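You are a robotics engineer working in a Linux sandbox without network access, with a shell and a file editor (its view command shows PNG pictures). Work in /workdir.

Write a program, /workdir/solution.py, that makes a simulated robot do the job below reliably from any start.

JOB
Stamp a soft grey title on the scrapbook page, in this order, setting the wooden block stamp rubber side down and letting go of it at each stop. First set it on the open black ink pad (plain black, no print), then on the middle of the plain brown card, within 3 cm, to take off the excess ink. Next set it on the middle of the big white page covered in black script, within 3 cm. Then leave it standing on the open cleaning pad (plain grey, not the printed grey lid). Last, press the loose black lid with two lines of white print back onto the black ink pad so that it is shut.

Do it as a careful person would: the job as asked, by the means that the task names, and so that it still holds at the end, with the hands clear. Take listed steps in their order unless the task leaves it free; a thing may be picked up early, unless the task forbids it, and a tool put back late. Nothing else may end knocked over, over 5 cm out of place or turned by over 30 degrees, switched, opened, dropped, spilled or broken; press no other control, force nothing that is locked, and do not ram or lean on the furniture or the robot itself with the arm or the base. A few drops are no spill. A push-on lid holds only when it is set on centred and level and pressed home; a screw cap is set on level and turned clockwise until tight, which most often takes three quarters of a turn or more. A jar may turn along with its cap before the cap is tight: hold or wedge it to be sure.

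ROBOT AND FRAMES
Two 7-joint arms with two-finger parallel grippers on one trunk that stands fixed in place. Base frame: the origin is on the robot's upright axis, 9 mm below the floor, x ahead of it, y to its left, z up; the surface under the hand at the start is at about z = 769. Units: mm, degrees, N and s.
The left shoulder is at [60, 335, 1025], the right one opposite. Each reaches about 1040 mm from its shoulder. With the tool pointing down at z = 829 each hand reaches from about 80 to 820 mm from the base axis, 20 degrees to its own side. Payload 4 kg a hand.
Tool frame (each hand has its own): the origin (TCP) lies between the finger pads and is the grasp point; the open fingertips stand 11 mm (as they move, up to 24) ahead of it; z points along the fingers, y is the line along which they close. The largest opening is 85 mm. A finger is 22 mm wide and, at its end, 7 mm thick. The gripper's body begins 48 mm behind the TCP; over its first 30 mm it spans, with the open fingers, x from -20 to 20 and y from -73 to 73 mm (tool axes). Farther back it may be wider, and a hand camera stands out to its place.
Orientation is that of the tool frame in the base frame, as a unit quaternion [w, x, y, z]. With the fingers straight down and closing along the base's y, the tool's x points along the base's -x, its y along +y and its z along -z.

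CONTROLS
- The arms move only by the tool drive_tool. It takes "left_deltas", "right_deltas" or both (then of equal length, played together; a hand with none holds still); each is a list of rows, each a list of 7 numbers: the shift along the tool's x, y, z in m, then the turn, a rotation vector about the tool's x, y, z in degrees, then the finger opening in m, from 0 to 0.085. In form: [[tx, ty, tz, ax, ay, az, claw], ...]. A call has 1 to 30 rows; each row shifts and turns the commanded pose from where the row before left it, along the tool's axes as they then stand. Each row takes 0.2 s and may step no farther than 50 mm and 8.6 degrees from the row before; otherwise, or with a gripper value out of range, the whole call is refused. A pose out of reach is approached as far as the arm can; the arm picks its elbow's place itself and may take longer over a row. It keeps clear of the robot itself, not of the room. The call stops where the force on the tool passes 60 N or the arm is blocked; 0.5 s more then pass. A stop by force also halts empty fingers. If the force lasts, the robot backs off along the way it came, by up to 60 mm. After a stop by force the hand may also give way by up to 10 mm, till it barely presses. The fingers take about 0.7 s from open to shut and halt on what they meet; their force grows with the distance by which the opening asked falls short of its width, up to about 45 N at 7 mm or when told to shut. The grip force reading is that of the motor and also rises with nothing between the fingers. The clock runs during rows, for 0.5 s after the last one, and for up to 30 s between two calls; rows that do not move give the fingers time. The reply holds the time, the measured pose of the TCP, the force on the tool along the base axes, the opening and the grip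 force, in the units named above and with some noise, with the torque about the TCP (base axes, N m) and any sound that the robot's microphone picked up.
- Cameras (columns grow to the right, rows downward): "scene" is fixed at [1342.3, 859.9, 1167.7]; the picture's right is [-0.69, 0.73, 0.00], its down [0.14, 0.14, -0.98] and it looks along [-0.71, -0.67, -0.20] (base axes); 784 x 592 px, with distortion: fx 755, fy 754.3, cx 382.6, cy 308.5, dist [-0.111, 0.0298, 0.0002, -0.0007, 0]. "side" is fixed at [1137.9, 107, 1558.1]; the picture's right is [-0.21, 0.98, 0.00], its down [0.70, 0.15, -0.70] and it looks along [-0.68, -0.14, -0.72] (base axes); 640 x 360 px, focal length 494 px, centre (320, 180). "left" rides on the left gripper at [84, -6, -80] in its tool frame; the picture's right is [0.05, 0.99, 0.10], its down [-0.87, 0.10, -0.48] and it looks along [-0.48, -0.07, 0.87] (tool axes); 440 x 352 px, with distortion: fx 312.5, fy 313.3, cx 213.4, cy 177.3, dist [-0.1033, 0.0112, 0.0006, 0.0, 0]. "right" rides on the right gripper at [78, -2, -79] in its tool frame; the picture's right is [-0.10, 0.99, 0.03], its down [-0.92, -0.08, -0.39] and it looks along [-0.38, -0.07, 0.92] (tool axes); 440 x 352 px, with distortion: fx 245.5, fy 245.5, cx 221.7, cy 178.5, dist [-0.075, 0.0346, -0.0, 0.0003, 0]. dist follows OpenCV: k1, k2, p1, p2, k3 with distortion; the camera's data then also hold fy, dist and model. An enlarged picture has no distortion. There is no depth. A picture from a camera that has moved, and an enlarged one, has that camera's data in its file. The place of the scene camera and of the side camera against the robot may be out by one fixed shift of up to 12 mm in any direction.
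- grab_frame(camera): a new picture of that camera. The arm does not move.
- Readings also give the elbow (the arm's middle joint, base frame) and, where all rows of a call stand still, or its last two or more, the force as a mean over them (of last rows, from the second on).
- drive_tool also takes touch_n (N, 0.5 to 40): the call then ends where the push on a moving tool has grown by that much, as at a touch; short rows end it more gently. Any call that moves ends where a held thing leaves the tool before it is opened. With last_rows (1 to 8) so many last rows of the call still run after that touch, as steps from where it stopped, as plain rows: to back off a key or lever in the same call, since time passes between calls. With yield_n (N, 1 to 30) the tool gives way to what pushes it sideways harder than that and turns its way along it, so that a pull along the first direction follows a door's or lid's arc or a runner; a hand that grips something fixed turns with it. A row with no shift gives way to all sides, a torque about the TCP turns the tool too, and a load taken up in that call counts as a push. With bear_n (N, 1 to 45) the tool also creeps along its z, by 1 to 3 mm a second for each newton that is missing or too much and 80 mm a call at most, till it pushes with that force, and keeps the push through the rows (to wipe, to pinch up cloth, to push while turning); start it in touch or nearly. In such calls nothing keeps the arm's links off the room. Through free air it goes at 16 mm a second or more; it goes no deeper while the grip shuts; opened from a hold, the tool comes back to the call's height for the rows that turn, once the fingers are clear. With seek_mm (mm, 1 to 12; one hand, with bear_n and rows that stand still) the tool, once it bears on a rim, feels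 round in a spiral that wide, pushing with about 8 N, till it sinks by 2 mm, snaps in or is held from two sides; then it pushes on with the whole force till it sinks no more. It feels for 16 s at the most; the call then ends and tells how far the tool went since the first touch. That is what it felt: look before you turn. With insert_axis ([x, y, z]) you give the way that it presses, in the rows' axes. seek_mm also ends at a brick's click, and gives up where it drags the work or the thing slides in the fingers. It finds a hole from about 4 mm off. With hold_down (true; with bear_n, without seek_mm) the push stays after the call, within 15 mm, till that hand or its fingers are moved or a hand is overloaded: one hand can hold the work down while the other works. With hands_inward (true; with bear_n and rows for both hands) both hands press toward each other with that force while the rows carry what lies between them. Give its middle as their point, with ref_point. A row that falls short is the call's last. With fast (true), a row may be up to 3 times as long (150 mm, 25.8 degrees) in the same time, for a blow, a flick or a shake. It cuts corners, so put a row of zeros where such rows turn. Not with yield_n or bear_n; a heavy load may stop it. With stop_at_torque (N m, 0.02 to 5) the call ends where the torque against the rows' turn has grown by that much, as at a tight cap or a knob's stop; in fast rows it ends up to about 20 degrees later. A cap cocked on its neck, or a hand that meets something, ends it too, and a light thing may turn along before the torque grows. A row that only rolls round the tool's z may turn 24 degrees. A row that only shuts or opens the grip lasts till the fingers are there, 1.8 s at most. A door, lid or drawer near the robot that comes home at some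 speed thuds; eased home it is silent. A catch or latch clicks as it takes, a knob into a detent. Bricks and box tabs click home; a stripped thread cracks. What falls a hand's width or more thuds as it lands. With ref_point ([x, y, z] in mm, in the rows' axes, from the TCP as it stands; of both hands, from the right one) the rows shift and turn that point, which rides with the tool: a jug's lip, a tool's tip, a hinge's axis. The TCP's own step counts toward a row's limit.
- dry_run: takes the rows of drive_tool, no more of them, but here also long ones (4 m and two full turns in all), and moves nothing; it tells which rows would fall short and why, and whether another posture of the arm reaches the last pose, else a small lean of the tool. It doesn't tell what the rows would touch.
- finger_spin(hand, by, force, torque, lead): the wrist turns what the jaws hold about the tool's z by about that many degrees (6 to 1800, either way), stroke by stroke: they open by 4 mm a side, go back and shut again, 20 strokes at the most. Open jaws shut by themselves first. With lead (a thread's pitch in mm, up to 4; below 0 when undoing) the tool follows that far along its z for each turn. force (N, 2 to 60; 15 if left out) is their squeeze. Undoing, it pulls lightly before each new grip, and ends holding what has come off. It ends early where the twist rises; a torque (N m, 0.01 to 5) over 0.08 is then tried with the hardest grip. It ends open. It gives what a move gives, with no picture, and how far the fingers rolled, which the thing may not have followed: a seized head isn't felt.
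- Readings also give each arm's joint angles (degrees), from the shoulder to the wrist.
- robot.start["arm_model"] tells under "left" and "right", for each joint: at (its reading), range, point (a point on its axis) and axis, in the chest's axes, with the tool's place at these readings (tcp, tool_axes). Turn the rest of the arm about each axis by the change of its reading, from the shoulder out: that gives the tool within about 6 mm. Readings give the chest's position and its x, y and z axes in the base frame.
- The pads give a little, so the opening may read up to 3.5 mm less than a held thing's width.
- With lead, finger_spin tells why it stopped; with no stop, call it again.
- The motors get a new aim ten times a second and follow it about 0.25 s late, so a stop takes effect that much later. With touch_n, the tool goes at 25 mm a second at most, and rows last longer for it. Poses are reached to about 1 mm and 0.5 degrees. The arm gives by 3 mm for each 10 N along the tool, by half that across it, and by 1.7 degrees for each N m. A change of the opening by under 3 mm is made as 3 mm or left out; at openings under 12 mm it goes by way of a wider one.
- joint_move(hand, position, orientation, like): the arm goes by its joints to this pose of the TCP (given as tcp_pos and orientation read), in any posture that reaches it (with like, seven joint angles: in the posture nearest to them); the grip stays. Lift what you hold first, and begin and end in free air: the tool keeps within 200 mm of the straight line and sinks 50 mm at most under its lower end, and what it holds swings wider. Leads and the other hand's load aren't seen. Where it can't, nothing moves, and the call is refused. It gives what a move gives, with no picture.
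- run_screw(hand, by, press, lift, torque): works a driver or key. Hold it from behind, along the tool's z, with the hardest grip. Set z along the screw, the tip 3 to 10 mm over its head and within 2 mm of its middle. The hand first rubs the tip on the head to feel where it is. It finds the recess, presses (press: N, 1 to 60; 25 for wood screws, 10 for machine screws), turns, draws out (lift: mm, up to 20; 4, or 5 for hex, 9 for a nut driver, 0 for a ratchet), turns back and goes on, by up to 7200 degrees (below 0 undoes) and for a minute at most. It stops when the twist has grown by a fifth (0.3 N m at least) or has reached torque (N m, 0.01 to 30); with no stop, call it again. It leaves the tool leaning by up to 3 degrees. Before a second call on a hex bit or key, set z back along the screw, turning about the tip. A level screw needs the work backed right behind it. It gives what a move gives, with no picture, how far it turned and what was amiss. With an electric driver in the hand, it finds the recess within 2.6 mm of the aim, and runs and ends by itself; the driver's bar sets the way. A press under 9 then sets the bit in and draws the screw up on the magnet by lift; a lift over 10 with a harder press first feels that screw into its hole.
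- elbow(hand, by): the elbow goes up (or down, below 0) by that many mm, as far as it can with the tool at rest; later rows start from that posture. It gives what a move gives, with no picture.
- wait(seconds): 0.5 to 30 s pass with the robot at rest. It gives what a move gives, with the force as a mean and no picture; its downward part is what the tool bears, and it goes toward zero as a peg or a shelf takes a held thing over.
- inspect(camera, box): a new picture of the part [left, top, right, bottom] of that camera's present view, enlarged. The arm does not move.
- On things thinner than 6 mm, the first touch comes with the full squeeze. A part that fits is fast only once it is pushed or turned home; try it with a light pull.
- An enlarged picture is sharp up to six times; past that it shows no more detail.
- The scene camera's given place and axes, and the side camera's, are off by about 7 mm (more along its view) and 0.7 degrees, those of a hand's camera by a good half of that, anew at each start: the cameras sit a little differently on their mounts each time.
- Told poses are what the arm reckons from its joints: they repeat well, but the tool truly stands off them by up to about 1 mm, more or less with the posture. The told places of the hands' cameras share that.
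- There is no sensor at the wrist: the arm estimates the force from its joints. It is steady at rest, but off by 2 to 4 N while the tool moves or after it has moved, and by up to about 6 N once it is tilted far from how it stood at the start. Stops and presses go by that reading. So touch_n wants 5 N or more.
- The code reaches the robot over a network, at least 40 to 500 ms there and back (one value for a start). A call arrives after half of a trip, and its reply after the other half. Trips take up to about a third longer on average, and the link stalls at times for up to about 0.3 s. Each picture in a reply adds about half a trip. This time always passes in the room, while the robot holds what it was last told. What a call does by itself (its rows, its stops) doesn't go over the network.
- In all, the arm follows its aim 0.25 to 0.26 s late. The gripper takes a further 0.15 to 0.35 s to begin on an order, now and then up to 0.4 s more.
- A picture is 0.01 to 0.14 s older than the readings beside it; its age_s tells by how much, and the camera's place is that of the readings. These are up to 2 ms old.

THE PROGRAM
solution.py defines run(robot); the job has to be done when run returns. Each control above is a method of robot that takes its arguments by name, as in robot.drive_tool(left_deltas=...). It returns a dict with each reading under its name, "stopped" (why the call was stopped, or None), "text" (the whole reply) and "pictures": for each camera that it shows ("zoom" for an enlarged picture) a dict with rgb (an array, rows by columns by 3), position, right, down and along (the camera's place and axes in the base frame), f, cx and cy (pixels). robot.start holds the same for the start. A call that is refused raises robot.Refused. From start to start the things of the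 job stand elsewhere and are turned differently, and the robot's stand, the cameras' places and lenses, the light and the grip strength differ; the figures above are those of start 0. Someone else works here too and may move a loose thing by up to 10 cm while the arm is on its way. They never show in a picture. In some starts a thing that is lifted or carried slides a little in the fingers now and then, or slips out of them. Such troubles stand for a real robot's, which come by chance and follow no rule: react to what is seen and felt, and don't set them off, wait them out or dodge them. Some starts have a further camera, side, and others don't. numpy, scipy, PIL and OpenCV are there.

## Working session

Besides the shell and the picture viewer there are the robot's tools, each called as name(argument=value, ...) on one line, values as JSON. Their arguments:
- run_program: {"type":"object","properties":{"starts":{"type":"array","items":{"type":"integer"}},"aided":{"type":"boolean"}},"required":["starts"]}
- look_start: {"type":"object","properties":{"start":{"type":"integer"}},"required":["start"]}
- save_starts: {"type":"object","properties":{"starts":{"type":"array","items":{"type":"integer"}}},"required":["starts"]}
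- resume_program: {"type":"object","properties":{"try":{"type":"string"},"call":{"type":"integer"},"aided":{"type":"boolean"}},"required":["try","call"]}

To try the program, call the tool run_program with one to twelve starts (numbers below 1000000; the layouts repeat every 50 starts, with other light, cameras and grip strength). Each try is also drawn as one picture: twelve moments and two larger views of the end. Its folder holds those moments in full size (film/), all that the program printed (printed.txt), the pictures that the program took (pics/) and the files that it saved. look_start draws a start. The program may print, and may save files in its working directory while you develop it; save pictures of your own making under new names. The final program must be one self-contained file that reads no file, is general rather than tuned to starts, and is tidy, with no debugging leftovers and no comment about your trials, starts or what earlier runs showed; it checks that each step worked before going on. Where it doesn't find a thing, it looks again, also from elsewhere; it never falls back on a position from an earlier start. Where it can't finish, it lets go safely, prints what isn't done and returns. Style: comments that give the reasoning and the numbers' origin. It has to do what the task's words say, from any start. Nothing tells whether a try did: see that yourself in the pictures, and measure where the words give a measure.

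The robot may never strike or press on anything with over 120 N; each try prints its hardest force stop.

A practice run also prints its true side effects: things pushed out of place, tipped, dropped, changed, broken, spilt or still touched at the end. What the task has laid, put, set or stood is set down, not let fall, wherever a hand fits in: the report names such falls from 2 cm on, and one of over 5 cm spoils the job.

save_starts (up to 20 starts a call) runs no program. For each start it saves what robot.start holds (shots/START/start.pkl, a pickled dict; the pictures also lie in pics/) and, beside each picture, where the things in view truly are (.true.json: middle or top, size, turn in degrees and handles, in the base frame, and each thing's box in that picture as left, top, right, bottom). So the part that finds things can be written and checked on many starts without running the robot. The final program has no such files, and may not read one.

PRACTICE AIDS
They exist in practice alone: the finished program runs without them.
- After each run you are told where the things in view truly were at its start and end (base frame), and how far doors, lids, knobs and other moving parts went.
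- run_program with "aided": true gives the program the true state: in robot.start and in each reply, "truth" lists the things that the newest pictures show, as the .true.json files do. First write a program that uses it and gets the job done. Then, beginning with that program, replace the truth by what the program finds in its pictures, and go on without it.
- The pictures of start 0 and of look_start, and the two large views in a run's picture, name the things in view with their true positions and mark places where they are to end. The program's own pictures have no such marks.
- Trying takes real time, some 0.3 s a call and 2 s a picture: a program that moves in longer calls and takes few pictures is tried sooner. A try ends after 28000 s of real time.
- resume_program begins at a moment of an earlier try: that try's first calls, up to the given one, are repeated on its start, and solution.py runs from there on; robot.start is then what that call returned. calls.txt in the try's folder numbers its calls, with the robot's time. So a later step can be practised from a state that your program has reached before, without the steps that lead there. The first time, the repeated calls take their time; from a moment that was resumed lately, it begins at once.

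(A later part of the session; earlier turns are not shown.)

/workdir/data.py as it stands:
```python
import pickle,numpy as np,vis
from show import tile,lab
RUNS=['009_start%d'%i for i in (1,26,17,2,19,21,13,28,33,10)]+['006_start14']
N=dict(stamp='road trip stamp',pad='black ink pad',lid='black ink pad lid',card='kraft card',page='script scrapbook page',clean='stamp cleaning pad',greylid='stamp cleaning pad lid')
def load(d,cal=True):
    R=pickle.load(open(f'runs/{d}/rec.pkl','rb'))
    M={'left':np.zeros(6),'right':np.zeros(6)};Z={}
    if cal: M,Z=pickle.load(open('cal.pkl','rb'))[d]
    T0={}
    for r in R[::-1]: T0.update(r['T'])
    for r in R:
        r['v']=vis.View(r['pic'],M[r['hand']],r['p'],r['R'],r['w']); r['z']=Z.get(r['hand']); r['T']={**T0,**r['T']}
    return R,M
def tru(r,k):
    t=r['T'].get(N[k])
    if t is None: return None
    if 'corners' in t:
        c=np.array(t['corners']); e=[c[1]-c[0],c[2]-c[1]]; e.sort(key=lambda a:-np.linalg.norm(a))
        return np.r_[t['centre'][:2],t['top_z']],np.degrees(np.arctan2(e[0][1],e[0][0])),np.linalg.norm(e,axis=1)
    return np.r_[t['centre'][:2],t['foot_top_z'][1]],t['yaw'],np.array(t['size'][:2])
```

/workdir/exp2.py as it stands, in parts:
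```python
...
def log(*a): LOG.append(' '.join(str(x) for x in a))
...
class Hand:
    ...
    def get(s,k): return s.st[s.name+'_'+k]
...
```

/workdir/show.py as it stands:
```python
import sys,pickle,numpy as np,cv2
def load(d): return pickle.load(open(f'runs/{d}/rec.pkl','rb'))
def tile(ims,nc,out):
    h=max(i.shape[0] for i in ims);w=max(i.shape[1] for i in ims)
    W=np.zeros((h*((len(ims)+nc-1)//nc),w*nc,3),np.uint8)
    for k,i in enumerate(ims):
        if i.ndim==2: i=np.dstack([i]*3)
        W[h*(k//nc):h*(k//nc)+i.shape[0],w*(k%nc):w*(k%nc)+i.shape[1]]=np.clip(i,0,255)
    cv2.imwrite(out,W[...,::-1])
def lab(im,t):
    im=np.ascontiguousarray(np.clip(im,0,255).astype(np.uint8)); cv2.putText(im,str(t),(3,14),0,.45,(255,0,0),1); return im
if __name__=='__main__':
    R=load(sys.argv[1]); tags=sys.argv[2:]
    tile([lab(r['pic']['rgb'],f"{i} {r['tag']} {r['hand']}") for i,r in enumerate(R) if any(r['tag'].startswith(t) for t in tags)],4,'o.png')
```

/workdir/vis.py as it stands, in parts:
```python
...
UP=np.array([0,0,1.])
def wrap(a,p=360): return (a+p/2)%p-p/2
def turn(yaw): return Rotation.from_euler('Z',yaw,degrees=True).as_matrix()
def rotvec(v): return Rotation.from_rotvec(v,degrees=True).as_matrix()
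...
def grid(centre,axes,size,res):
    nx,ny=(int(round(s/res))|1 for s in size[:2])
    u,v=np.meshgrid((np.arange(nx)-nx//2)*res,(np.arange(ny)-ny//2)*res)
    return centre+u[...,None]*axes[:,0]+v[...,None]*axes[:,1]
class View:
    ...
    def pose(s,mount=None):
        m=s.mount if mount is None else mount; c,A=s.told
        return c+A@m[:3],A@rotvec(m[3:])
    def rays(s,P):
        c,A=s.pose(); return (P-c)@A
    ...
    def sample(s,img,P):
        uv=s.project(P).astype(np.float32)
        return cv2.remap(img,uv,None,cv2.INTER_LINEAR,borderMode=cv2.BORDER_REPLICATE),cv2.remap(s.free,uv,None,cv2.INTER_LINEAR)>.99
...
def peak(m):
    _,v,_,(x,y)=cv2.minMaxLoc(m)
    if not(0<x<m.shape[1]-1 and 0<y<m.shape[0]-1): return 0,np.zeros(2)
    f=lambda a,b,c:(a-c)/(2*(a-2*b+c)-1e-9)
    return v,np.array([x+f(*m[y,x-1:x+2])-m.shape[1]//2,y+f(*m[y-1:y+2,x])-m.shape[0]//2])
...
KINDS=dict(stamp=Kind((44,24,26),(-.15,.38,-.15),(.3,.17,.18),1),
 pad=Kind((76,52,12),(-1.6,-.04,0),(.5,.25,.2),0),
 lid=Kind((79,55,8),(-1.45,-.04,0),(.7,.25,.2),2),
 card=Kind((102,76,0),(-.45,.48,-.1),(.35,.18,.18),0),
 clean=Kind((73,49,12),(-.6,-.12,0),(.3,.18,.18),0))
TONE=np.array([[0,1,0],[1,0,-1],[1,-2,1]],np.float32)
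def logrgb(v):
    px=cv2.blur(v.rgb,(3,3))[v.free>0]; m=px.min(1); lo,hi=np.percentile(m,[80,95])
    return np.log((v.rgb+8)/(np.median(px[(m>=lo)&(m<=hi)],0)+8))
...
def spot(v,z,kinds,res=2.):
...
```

View /workdir/o.png

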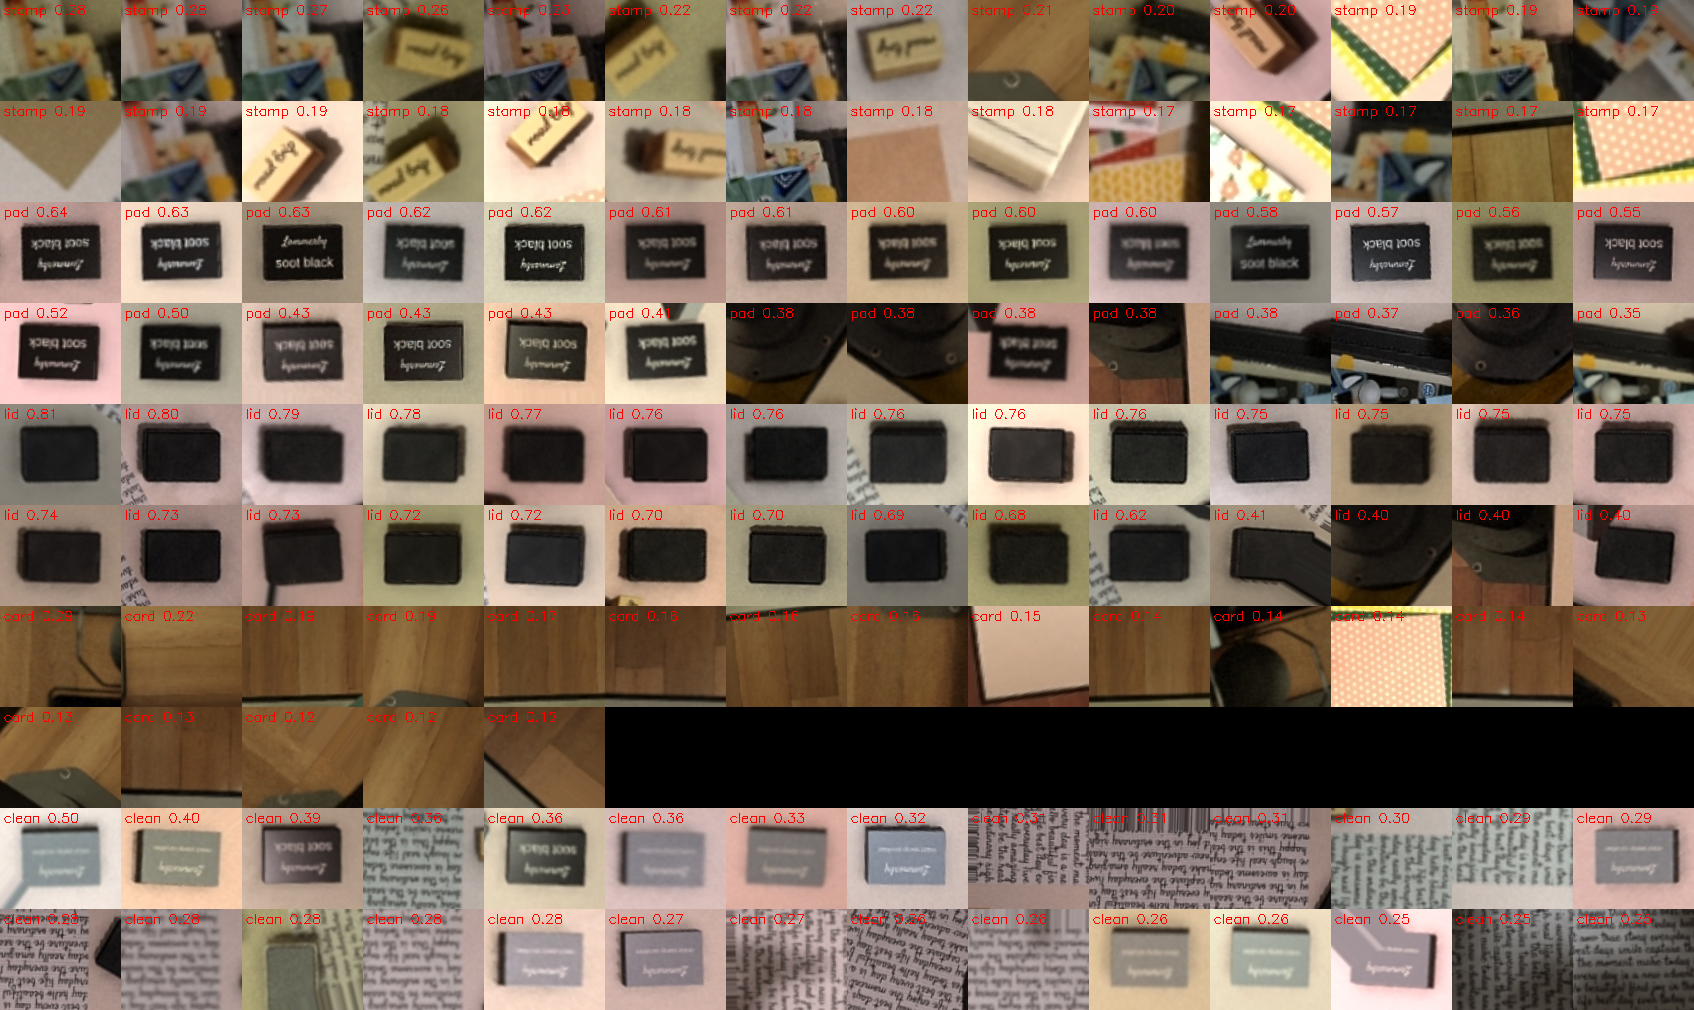

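```bash
cd /workdir && cat >> vis.py <<'E'
from scipy.signal import find_peaks
def print_rows(v,k,P,yaw):
    size=np.array(KINDS[k].size[:2])-((8,1) if k=='stamp' else (16,11))
    g,ok=v.sample(np.log(v.grey+8),grid(P,turn(yaw),size,.5))
    g=cv2.GaussianBlur(g,(0,0),1.2)*(-1 if k=='stamp' else 1)
    ink=cv2.morphologyEx(g,cv2.MORPH_TOPHAT,np.ones((27,1)))*ok
    prof=cv2.GaussianBlur(np.percentile(ink,80,axis=1),(1,0),1,sigmaY=3).ravel()
    i,p=find_peaks(prof,prominence=.01,distance=20)
    return np.r_[np.sort(p['prominences'])[::-1],0,0,0][:3]
E
cat > t_print.py <<'E'
from data import *
import cv2,time
np.set_printoptions(suppress=True,linewidth=200,precision=2)
S={}
for d in RUNS:
    R,M=load(d)
    for r in R:
        if r['tag'] not in('survey','calib','pre lid','prez lid','prez stamp','pre stamp'): continue
        v=r['v']
        for k in N:
            if k=='page' or N[k] not in r['T']: continue
            c,y,sz=tru(r,k)
            if k!='stamp' and np.linalg.norm((tru(r,'stamp')[0]-c)[:2])<40: continue
            if v.sample(v.grey,vis.grid(c,vis.turn(y),sz+6,2))[1].all(): S.setdefault((k,'z' if 'z' in r['tag'] else r['tag']=='survey'),[]).append(vis.print_rows(v,'clean' if k=='greylid' else k,c+np.r_[np.random.uniform(-1.5,1.5,2),0],y+np.random.uniform(-2.5,2.5)))
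for k in sorted(S,key=str): print(k,len(S[k]),*np.percentile(S[k],[0,10,50,90,100],axis=0).T)
E
python3 t_print.py
```

```text
('card', False) 4 [0.   0.   0.   0.01 0.01] [0. 0. 0. 0. 0.] [0. 0. 0. 0. 0.]
('card', True) 16 [0. 0. 0. 0. 0.] [0. 0. 0. 0. 0.] [0. 0. 0. 0. 0.]
('clean', False) 3 [0. 0. 0. 0. 0.] [0. 0. 0. 0. 0.] [0. 0. 0. 0. 0.]
('clean', True) 20 [0.   0.   0.   0.01 0.01] [0.   0.   0.   0.   0.01] [0. 0. 0. 0. 0.]
('greylid', True) 19 [0.07 0.13 0.17 0.19 0.21] [0.02 0.09 0.14 0.16 0.16] [0. 0. 0. 0. 0.]
('lid', 'z') 10 [0.19 0.56 0.9  1.5  1.66] [0.1  0.1  0.35 1.09 1.25] [0. 0. 0. 0. 0.]
('lid', False) 13 [0.18 0.65 0.96 1.59 1.7 ] [0.08 0.11 0.49 1.13 1.32] [0. 0. 0. 0. 0.]
('lid', True) 20 [0.61 0.75 1.08 1.29 1.45] [0.43 0.6  0.91 1.24 1.35] [0. 0. 0. 0. 0.]
('pad', False) 4 [0.   0.   0.02 0.02 0.03] [0.   0.   0.   0.01 0.01] [0. 0. 0. 0. 0.]
('pad', True) 21 [0.   0.01 0.02 0.05 0.05] [0.   0.   0.   0.01 0.02] [0. 0. 0. 0. 0.]
('stamp', 'z') 57 [0.49 0.59 0.69 0.8  0.88] [0. 0. 0. 0. 0.] [0. 0. 0. 0. 0.]
('stamp', False) 70 [0.32 0.43 0.53 0.68 0.76] [0. 0. 0. 0. 0.] [0. 0. 0. 0. 0.]
('stamp', True) 21 [0.31 0.34 0.45 0.62 0.68] [0. 0. 0. 0. 0.] [0. 0. 0. 0. 0.]
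```

```bash
cd /workdir && cat > t_show.py <<'E'
from data import *
import cv2,sys
ims=[]
for d in RUNS:
    R,M=load(d)
    for r in R:
        if r['tag'] in sys.argv[1:]: ims.append(lab(cv2.resize(r['pic']['rgb'],(293,235),interpolation=cv2.INTER_AREA),d[9:]+' '+r['tag']))
tile(ims,6,'o.png')
E
python3 t_show.py 'prez lid' 'heldz lid'
```

```text
(no output)
```

View /workdir/o.png

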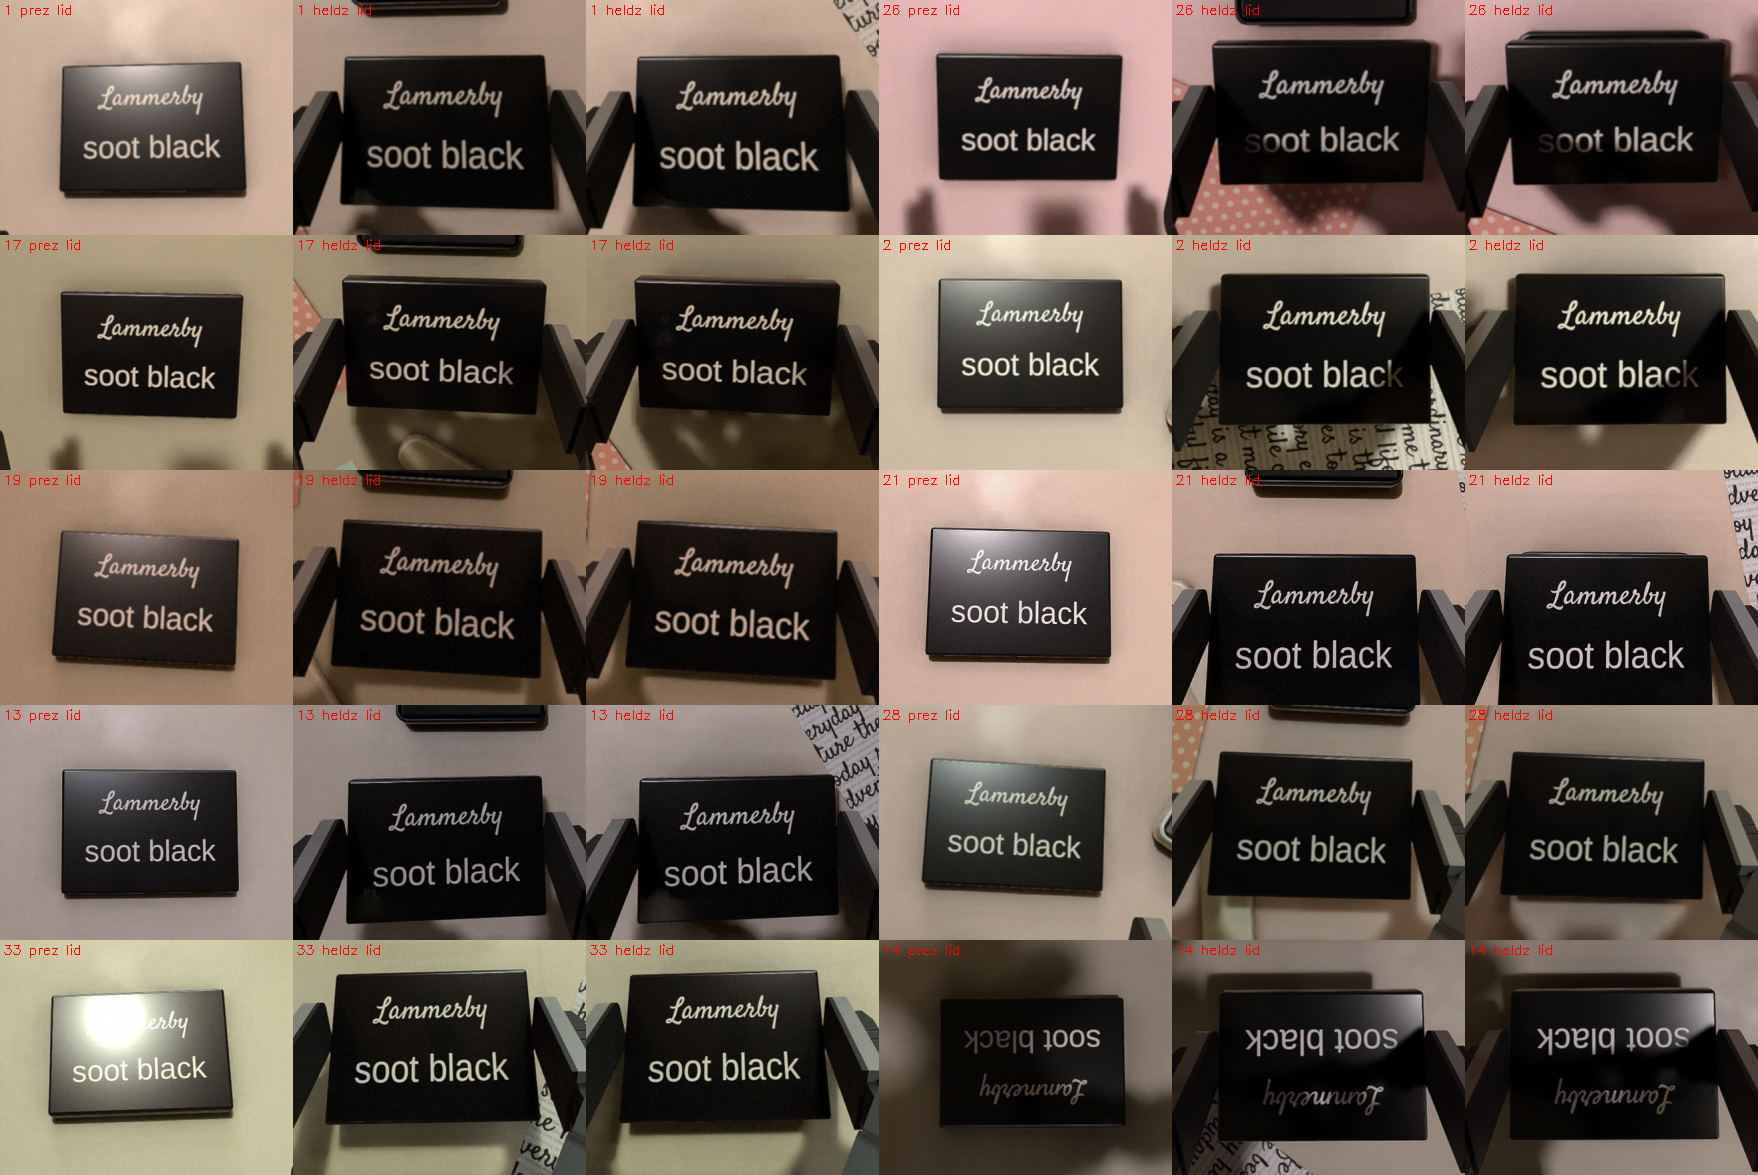

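```bash
cd /workdir
cat > t_lay.py <<'E'
import json,glob,numpy as np
from data import N
D={}
for s in range(35):
    T={}
    for f in glob.glob(f'shots/{s}/pics/*.true.json'):
        t=json.load(open(f)); t=t['things'] if isinstance(t,dict) else t
        for x in t: T[x['name']]=x
    for a,b in (('stamp','pad'),('pad','card'),('card','page'),('page','clean'),('lid','pad')):
        if N[a] in T and N[b] in T:
            A,B=np.array(T[N[a]]['centre'][:2]),np.array(T[N[b]]['centre'][:2]); z0=T[N[a]].get('top_z') or T[N[a]]['foot_top_z'][0]
            P=A+(B-A)*np.linspace(0,1,60)[:,None]
            for n,x in T.items():
                if n in (N[a],N[b],N['stamp']) or 'size' not in x or 'foot_top_z' not in x: continue
                h=x['foot_top_z'][1]-z0
                if h<10: continue
                y=np.radians(x.get('yaw',0)); q=(P-x['centre'][:2])@np.array([[np.cos(y),-np.sin(y)],[np.sin(y),np.cos(y)]])
                d=np.linalg.norm(np.maximum(abs(q)-np.array(x['size'][:2])/2,0),axis=1).min()
                D.setdefault(n,[]).append((round(d),s,a+'>'+b,round(h)))
for n,v in D.items(): print(n,len({a[1] for a in v}),sorted(v)[:4])
E
python3 t_lay.py
```

```text
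stamp cleaning pad 35 [(0, 15, 'pad>card', 13), (0, 18, 'pad>card', 12), (0, 20, 'pad>card', 13), (19, 30, 'pad>card', 13)]
glue stick cap 34 [(247, 6, 'stamp>pad', 93), (248, 27, 'pad>card', 93), (248, 27, 'stamp>pad', 93), (262, 29, 'stamp>pad', 94)]
glue stick 34 [(247, 6, 'stamp>pad', 81), (248, 27, 'pad>card', 81), (248, 27, 'stamp>pad', 81), (262, 29, 'stamp>pad', 81)]
ink dauber 34 [(286, 15, 'stamp>pad', 56), (294, 6, 'stamp>pad', 56), (295, 1, 'stamp>pad', 56), (303, 18, 'stamp>pad', 56)]
black ink pad 35 [(78, 18, 'page>clean', 12), (83, 30, 'page>clean', 12), (105, 24, 'page>clean', 11), (114, 31, 'page>clean', 12)]
coffee mug 4 [(96, 9, 'card>page', 93), (96, 9, 'pad>card', 93), (96, 20, 'card>page', 92), (96, 20, 'pad>card', 93)]
teal ink pad lid 1 [(0, 14, 'page>clean', 15), (198, 14, 'pad>card', 15), (198, 14, 'stamp>pad', 15), (270, 14, 'card>page', 15)]
teal ink pad 1 [(0, 14, 'page>clean', 12), (200, 14, 'pad>card', 12), (200, 14, 'stamp>pad', 12), (272, 14, 'card>page', 12)]
embossing machine 1 [(335, 28, 'pad>card', 114), (335, 28, 'stamp>pad', 114), (489, 28, 'page>clean', 113), (606, 28, 'card>page', 113)]
```

```bash
cd /workdir && cat >> vis.py <<'E'
PAGE=305
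def find_page(views,z,res=2.5,dbg=None):
    mid=np.r_[np.mean([v.pose()[0][:2] for v in views],0),z]; P=grid(mid,np.eye(3),(1500,1500),res); n=len(P)
    total,count=np.zeros((n,n),np.float32),np.zeros((n,n),np.float32)
    for v in views:
        px=v.pic['f']/(v.pose()[0][2]-z); k=int(18*px)|1
        tone=cv2.GaussianBlur(logrgb(v),(0,0),1.2*px)@TONE.T
        paper=cv2.morphologyEx(tone[...,0],cv2.MORPH_CLOSE,np.ones((k,k)))
        ink=cv2.blur((paper-tone[...,0]>.1).astype(np.float32),(k,k))
        hue=cv2.blur(np.hypot(tone[...,1],tone[...,2]),(k,k))
        s,ok=v.sample(((ink>.3)&(paper>-.9)&(hue<.2)).astype(np.float32),P)
        total+=s*ok; count+=ok
    script=np.where(count>0,total/np.maximum(count,1),.4).astype(np.float32)
    best=(0,); k=int(PAGE/res)|1
    for yaw in range(-45,45,3):
        im=cv2.warpAffine(script,cv2.getRotationMatrix2D((n//2,n//2),yaw,1),(n,n))
        inner,outer=(cv2.boxFilter(im,-1,(j,j),normalize=False) for j in (k,k+16))
        _,s,_,(x,y)=cv2.minMaxLoc(inner/k**2-.5*(outer-inner)/((k+16)**2-k**2))
        if s>best[0]: best=(s,mid+turn(yaw)@[(x-n//2)*res,(y-n//2)*res,0],yaw)
    if dbg is not None: dbg.append(script[::-1,100:500]*255)
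    return best
E
cat > t_page.py <<'E'
from data import *
import cv2,time
np.set_printoptions(suppress=True,linewidth=200,precision=2)
ims=[]
for d in RUNS:
    R,M=load(d,False); t=time.time()
    s,P,y=vis.find_page([r['v'] for r in R if r['tag']=='survey'],769,dbg=ims); c,yy,_=tru(R[0],'page')
    print(d,round(s,2),P-c,round(vis.wrap(y-yy,90)),round(time.time()-t,1), np.round(np.array(R[0]['T']['coffee mug']['centre'])-tru(R[0],'card')[0]), np.round(np.array(R[0]['T']['coffee mug']['centre'])-tru(R[0],'clean')[0]))
tile([cv2.resize(i,None,fx=.7,fy=.7) for i in ims],6,'o.png')
E
python3 t_page.py
```

```text
009_start1 0.89 [ 0.86 -1.3   3.  ] 0 0.3 [155. -84.  46.] [ -54. -269.   34.]
009_start26 0.94 [ 4.36 -2.15  1.  ] 0 0.2 [160. -76.  46.] [-277. -225.   34.]
009_start17 0.87 [ 1.89  0.09 10.  ] -1 0.2 [157. -81.  47.] [-288. -445.   35.]
009_start2 0.91 [ 5.82 -2.41  1.  ] -1 0.2 [152. -89.  46.] [ -80. -442.   34.]
009_start19 0.93 [-0.94  1.17  1.  ] 1 0.3 [158. -79.  46.] [ -65. -341.   34.]
009_start21 0.91 [2.68 5.01 3.  ] 0 0.3 [151. -92.  46.] [ -48. -311.   34.]
009_start13 0.94 [-1.31  0.86  8.  ] 1 0.3 [154. -87.  47.] [-150. -350.   35.]
009_start28 0.91 [-1.99  0.99 14.  ] 0 0.2 [164. -66.  46.] [ -45. -448.   34.]
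009_start33 0.89 [ 4.67  0.38 11.  ] -1 0.2 [164. -66.  46.] [ -54. -190.   34.]
009_start10 0.91 [3.22 2.25 6.  ] 2 0.2 [153. -88.  46.] [ -63. -166.   34.]
006_start14 0.94 [-3.04 -5.86  0.  ] 1 0.2 [-149.   95.   47.] [363. 457.  35.]
```

View /workdir/o.png

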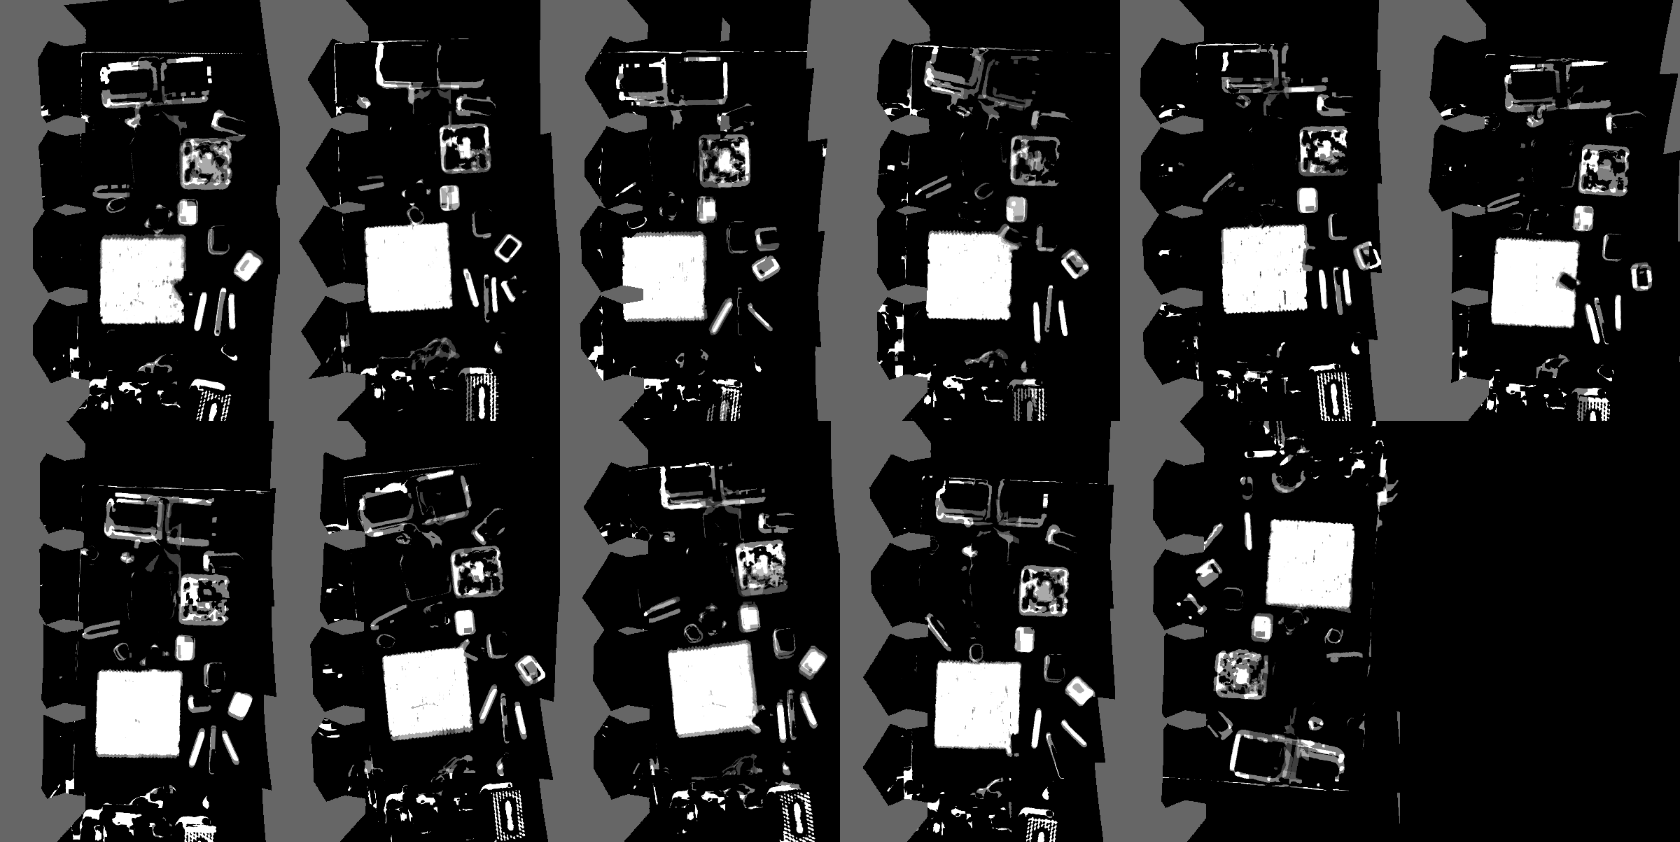

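```bash
cd /workdir && cat >> vis.py <<'E'
def fit_box(views,k,P,yaw,size):
    size=np.array(size,float); nominal=size.copy(); P=P.copy(); res=.15
    for reach in (5,2.5,1.2):
        rows,rhs,wt=[],[],[]
        for v in views:
            img=np.log(v.rgb+20); c=v.pose()[0]
            for q in range(4):
                A=turn(yaw+90*q); half,length=size[q%2]/2,size[1-q%2]-(12 if k!='stamp' else 4)
                mid=P+A[:,0]*half; weight=1
                if k!='stamp' and (c-mid)@A[:,0]>0: mid=mid-UP*size[2]; weight=.1
                g,ok=v.sample(img,grid(mid,A,(2*reach+3,length),res))
                px=(c[2]-P[2])/v.pic['f']/res
                for part in np.array_split(np.arange(len(g)),5):
                    if not ok[part].all(): continue
                    prof=gaussian_filter1d(g[part].mean(0),px*.8,axis=0,order=1)
                    prof=np.linalg.norm(prof,axis=1) if k=='stamp' else prof.sum(1)
                    i=10+np.argmax(prof[10:-10]); a,b,d=prof[i-1:i+2]
                    if b<max(a,d): continue
                    t=(part.mean()-len(g)//2)*res
                    rows.append([A[0,0],A[1,0],-np.radians(t),.5*(q%2==0),.5*(q%2==1)]); rhs.append((i+(a-d)/(2*(a-2*b+d)-1e-9)-len(prof)//2)*res); wt.append(weight)
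        rows=np.array(rows+[[0,0,0,1,0],[0,0,0,0,1]]); rhs=np.r_[rhs,(nominal-size)[:2]]; wt=np.r_[wt,1,1]
        r=least_squares(lambda x:(rows@x-rhs)*wt,np.zeros(5),loss='soft_l1',f_scale=.1); x=r.x
        P[:2]+=x[:2]; yaw+=x[2]; size[:2]+=x[3:]
    return P,yaw,size,np.mean(abs(r.fun)[wt==1]<.3),np.sum(wt==1)-2
from scipy.ndimage import gaussian_filter1d
def relief(v,P,res):
    px=np.linalg.norm(v.pose()[0]-P[len(P)//2,0])/v.pic['f']
    g,ok=v.sample(cv2.GaussianBlur(np.log(v.grey+8),(0,0),max(.3,.5*res/px)),P)
    g=cv2.GaussianBlur(g,(0,0),1)-cv2.GaussianBlur(g,(0,0),4)
    return g/np.sqrt(cv2.GaussianBlur(g*g,(0,0),6)+.03**2)*ok
class Print:
    def __init__(s,v,P,A,size):
        s.size=np.array(size[:2],float)
        s.coarse=relief(v,grid(P,A,s.size,.8),.8); s.fine=relief(v,grid(P,A,s.size,.25),.25)
    def search(s,v,P,A,reach,turns):
        span=2*reach+np.linalg.norm(s.size); img=relief(v,grid(P,A,(span,span),.8),.8); n=len(img); best=(0,P,A)
        for t in turns:
            im=cv2.warpAffine(img,cv2.getRotationMatrix2D((n//2,n//2),t,1),(n,n))
            m=cv2.matchTemplate(im,s.coarse,cv2.TM_CCORR)/(s.coarse**2).sum()
            sc,d=peak(m)
            if sc>best[0]: best=(sc,P+A@turn(t)@np.r_[d*.8,0],A@turn(t))
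        return best
    def refine(s,v,P,A,free=6):
        h,w=s.fine.shape; local=grid(np.zeros(3),np.eye(3),s.size,.25); half=16
        for reach in (12,6,3,3):
            img=relief(v,grid(P,A,(np.array([w,h])+2*reach)*.25,.25),.25); X,Y=[],[]
            for i in range(half,h-half,8):
                for j in range(half,w-half,8):
                    t=s.fine[i-half:i+half+1,j-half:j+half+1]
                    if t.std()<.55: continue
                    sc,d=peak(cv2.matchTemplate(img[i-half:i+half+1+2*reach,j-half:j+half+1+2*reach],t,cv2.TM_CCOEFF_NORMED))
                    if sc>.6: X.append(local[i,j]); Y.append(P+A@(local[i,j]+np.r_[d*.25,0]))
            if len(X)<8: return 0,P,A
            X=np.array(X); q=v.rays(np.array(Y)); c,C=v.pose()
            def gaps(x):
                r=(P+x[:3]+X@(rotvec(x[3:])@A).T-c)@C; return np.r_[((r[:,:2]/r[:,2:]-q[:,:2]/q[:,2:])*q[:,2:]).ravel(),x*.003]
            x=least_squares(gaps,np.zeros(6),loss='soft_l1',f_scale=.1).x; P,A=P+x[:3],rotvec(x[3:])@A
        img=relief(v,grid(P,A,s.size,.25),.25)
        return np.corrcoef(img.ravel(),s.fine.ravel())[0,1],P,A
E
cat > t_fit.py <<'E'
from data import *
import cv2,time
from vis import *
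np.set_printoptions(suppress=True,linewidth=200,precision=2)
ims=[]
def draw(v,P,y,sz,t):
    im=np.ascontiguousarray(v.sample(v.rgb,grid(P,turn(y),(96,72),.22))[0]); im=255*(im/255)**.6; h,w=im.shape[:2]
    for sx in (-1,1):
        for sy in (-1,1):
            x,yy=int(round(w//2+sx*sz[0]/.44)),int(round(h//2+sy*sz[1]/.44)); cv2.line(im,(x,yy),(x-sx*60,yy),(0,255,0)); cv2.line(im,(x,yy),(x,yy-sy*60),(0,255,0))
    ims.append(lab(im[::-1],t))
def eul(A): return Rotation.from_matrix(A).as_euler('ZYX',degrees=True)
for d in RUNS:
    R,M=load(d)
    for a,r in zip(R,R[1:]):
        v=r['v']
        if r['tag']=='prez lid':
            c,y,sz=tru(r,'lid'); f=spot(a['v'],r['z'],['lid'])['lid']; 
            P=np.r_[c[:2]+[1,-1],r['z']+8]
            P,yy,size,ok,n=fit_box([v],'lid',P,y+2,KINDS['lid'].size); print(d,'lid',P-c,round(yy-y,2),size,round(ok,2),n,'spot',[(round(s,2),(p-c).round()) for s,p,_ in f[:1]]); draw(v,P,yy,size,d)
            T=Print(v,P,turn(yy),size-10)
        if r['tag']=='heldz lid':
            c,y,sz=tru(r,'lid'); t=time.time(); s0,P,A=T.search(v,c+[3,2,2],turn(y+2),10,(-4,0,4)); s,P,A=T.refine(v,P,A)
            print('     held',round(s0,2),round(s,2),P-c,eul(A)-[y,0,0],r['T'][N['lid']]['tilt'],'in tool',r['R'].T@(P-r['p']),round(time.time()-t,2))
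        if r['tag']=='lidheld pad':
            c,y,sz=tru(r,'pad'); P,yy,size,ok,n=fit_box([v],'pad',np.r_[c[:2]+[1,-1],r['z']+12],y+2,KINDS['pad'].size); print('     pad',P-c,round(yy-y,2),size,round(ok,2),n); draw(v,P,yy,size,d)
tile(ims,4,'o.png')
E
python3 t_fit.py
```

```text
009_start1 lid [-0.57  0.34 -0.54] -0.48 [78.23 57.35  8.  ] 0.91 20 spot [(0.44, array([-5., -0., -1.]))]
     pad [-0.9  -0.35 -0.54] -0.12 [75.58 52.   12.  ] 0.86 12
     held 0.8 0.67 [-0.24  0.23 -0.8 ] [-0.38 -0.06  0.62] 1 in tool [-8.21  0.02 10.14] 0.39
     held 0.8 0.7 [-0.87  0.05 -0.82] [ 0.12 -0.13  0.71] 1 in tool [-7.8   0.18  8.99] 0.39
009_start26 lid [ 0.89 -0.4  -0.07] -0.47 [77.42 54.96  8.  ] 0.94 15 spot [(0.54, array([ 0., -0., -0.]))]
     pad [-0.96 -0.92 -0.07] -0.31 [75.76 49.95 12.  ] 0.68 20
     held 0.8 0.66 [ 0.3  -1.06 -0.79] [-0.14 -0.26  0.15] 0 in tool [-2.81  0.45 10.34] 0.44
     held 0.8 0.67 [ 0.07 -1.1  -0.57] [-0.12 -0.34  0.1 ] 0 in tool [-3.4   0.27 10.54] 0.44
009_start17 lid [ 1.27 -0.57  0.16] -0.44 [78.14 54.97  8.  ] 0.94 15 spot [(0.63, array([ 1., -0.,  0.]))]
     pad [-1.03  0.64  0.16] -0.32 [73.23 53.28 12.  ] 0.86 19
     held 0.78 0.66 [ 0.47 -0.57 -1.76] [-0.37 -0.46  0.79] 1 in tool [-3.74  0.45 11.47] 0.44
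     held 0.8 0.65 [ 0.61 -0.36 -1.  ] [-0.35  0.06  0.74] 1 in tool [-3.58 -0.11 10.93] 0.45
009_start2 lid [-2.3   0.77  0.47] -0.14 [77.91 56.62  8.  ] 0.91 20 spot [(0.55, array([-3.,  1.,  0.]))]
     pad [-2.02 -1.08  0.47] 0.33 [76.   52.04 12.  ] 1.0 10
     held 0.81 0.75 [-0.98 -0.58  0.53] [0.02 0.01 0.33] 0 in tool [-6.24 -0.54  8.53] 0.37
     held 0.78 0.74 [-0.37 -0.91 -0.02] [ 0.02 -0.2  -0.16] 0 in tool [-6.24 -0.3   8.39] 0.37
009_start19 lid [-1.62  0.19 -0.23] -0.25 [77.93 56.95  8.  ] 0.86 20 spot [(0.48, array([-4., -0., -0.]))]
     pad [-1.71 -0.33 -0.23] -0.34 [73.65 52.01 12.  ] 0.88 15
     held 0.85 0.57 [-1.06  0.1  -0.38] [ 0.14 -0.08  0.04] 0 in tool [-9.16 -0.23  7.83] 0.47
     held 0.82 0.6 [-1.54 -0.64 -0.63] [ 0.11 -0.03  0.15] 0 in tool [-9.38 -0.02  7.48] 0.46
009_start21 lid [-0.86  0.9   0.5 ] -0.44 [78.39 57.23  8.  ] 0.91 20 spot [(0.47, array([-1.,  0.,  0.]))]
     pad [-1.12  0.93  0.5 ] 0.33 [73.36 52.   12.  ] 0.88 15
     held 0.77 0.63 [-1.22  0.36 -0.64] [ 0.12  0.11 -1.26] 1 in tool [-8.72 -0.08 11.39] 0.38
     held 0.78 0.63 [-0.69  0.33 -0.17] [ 0.24 -0.07 -1.03] 1 in tool [-8.74  0.07 11.29] 0.37
009_start13 lid [-0.94 -0.48  0.08] -0.5 [78.29 56.94  8.  ] 0.91 20 spot [(0.66, array([-1.,  0.,  0.]))]
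     pad [-0.05  0.6   0.08] -0.11 [73.52 52.01 12.  ] 0.88 15
     held 0.82 0.56 [-1.09  0.48 -0.31] [-0.19 -0.17  0.14] 0 in tool [-6.14  0.21 10.67] 0.45
     held 0.83 0.59 [-1.17  0.82 -0.53] [ 0.29 -0.11  0.14] 0 in tool [-5.78  0.14 10.44] 0.45
009_start28 lid [-1.18 -0.14 -0.09] 0.12 [78.26 57.32  8.  ] 0.86 20 spot [(0.5, array([-4., -1., -0.]))]
     pad [-0.91 -0.44 -0.09] 0.19 [73.45 52.01 12.  ] 0.94 15
     held 0.87 0.76 [-1.25 -0.66 -0.28] [0.44 0.08 0.04] 0 in tool [-9.25  0.31  9.54] 0.36
     held 0.81 0.77 [-1.26 -0.42 -0.69] [-0.31 -0.01 -0.04] 0 in tool [-9.23 -0.05  8.72] 0.38
009_start33 lid [-0.39  0.91 -0.7 ] 0.27 [78.32 55.    8.  ] 0.88 15 spot [(0.19, array([-3.,  0., -1.]))]
     pad [-1.94 -0.54 -0.7 ] 0.55 [73.71 52.01 12.  ] 0.94 15
     held 0.67 0.62 [-0.87  0.38 -0.05] [-0.1  -0.02 -0.41] 0 in tool [-9.44 -0.25 11.23] 0.27
     held 0.65 0.63 [-0.29  0.78 -1.18] [ 0.12  0.2  -0.52] 0 in tool [-9.52 -1.53 11.34] 0.27
006_start14 lid [ 1.05 -1.15 -0.09] -0.11 [78.33 53.38  8.  ] 0.86 20 spot [(0.4, array([ 1., -2., -0.]))]
     pad [ 1.39  0.86 -0.09] -0.27 [77.48 51.97 12.  ] 0.88 15
     held 0.73 0.69 [ 0.55 -0.9  -0.05] [ 0.05 -0.15 -0.43] 0 in tool [-4.69  0.81 10.89] 0.41
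     held 0.74 0.68 [ 1.29 -1.36  0.22] [ 0.03 -0.02  0.15] 0 in tool [-5.01  0.15 11.  ] 0.42
```

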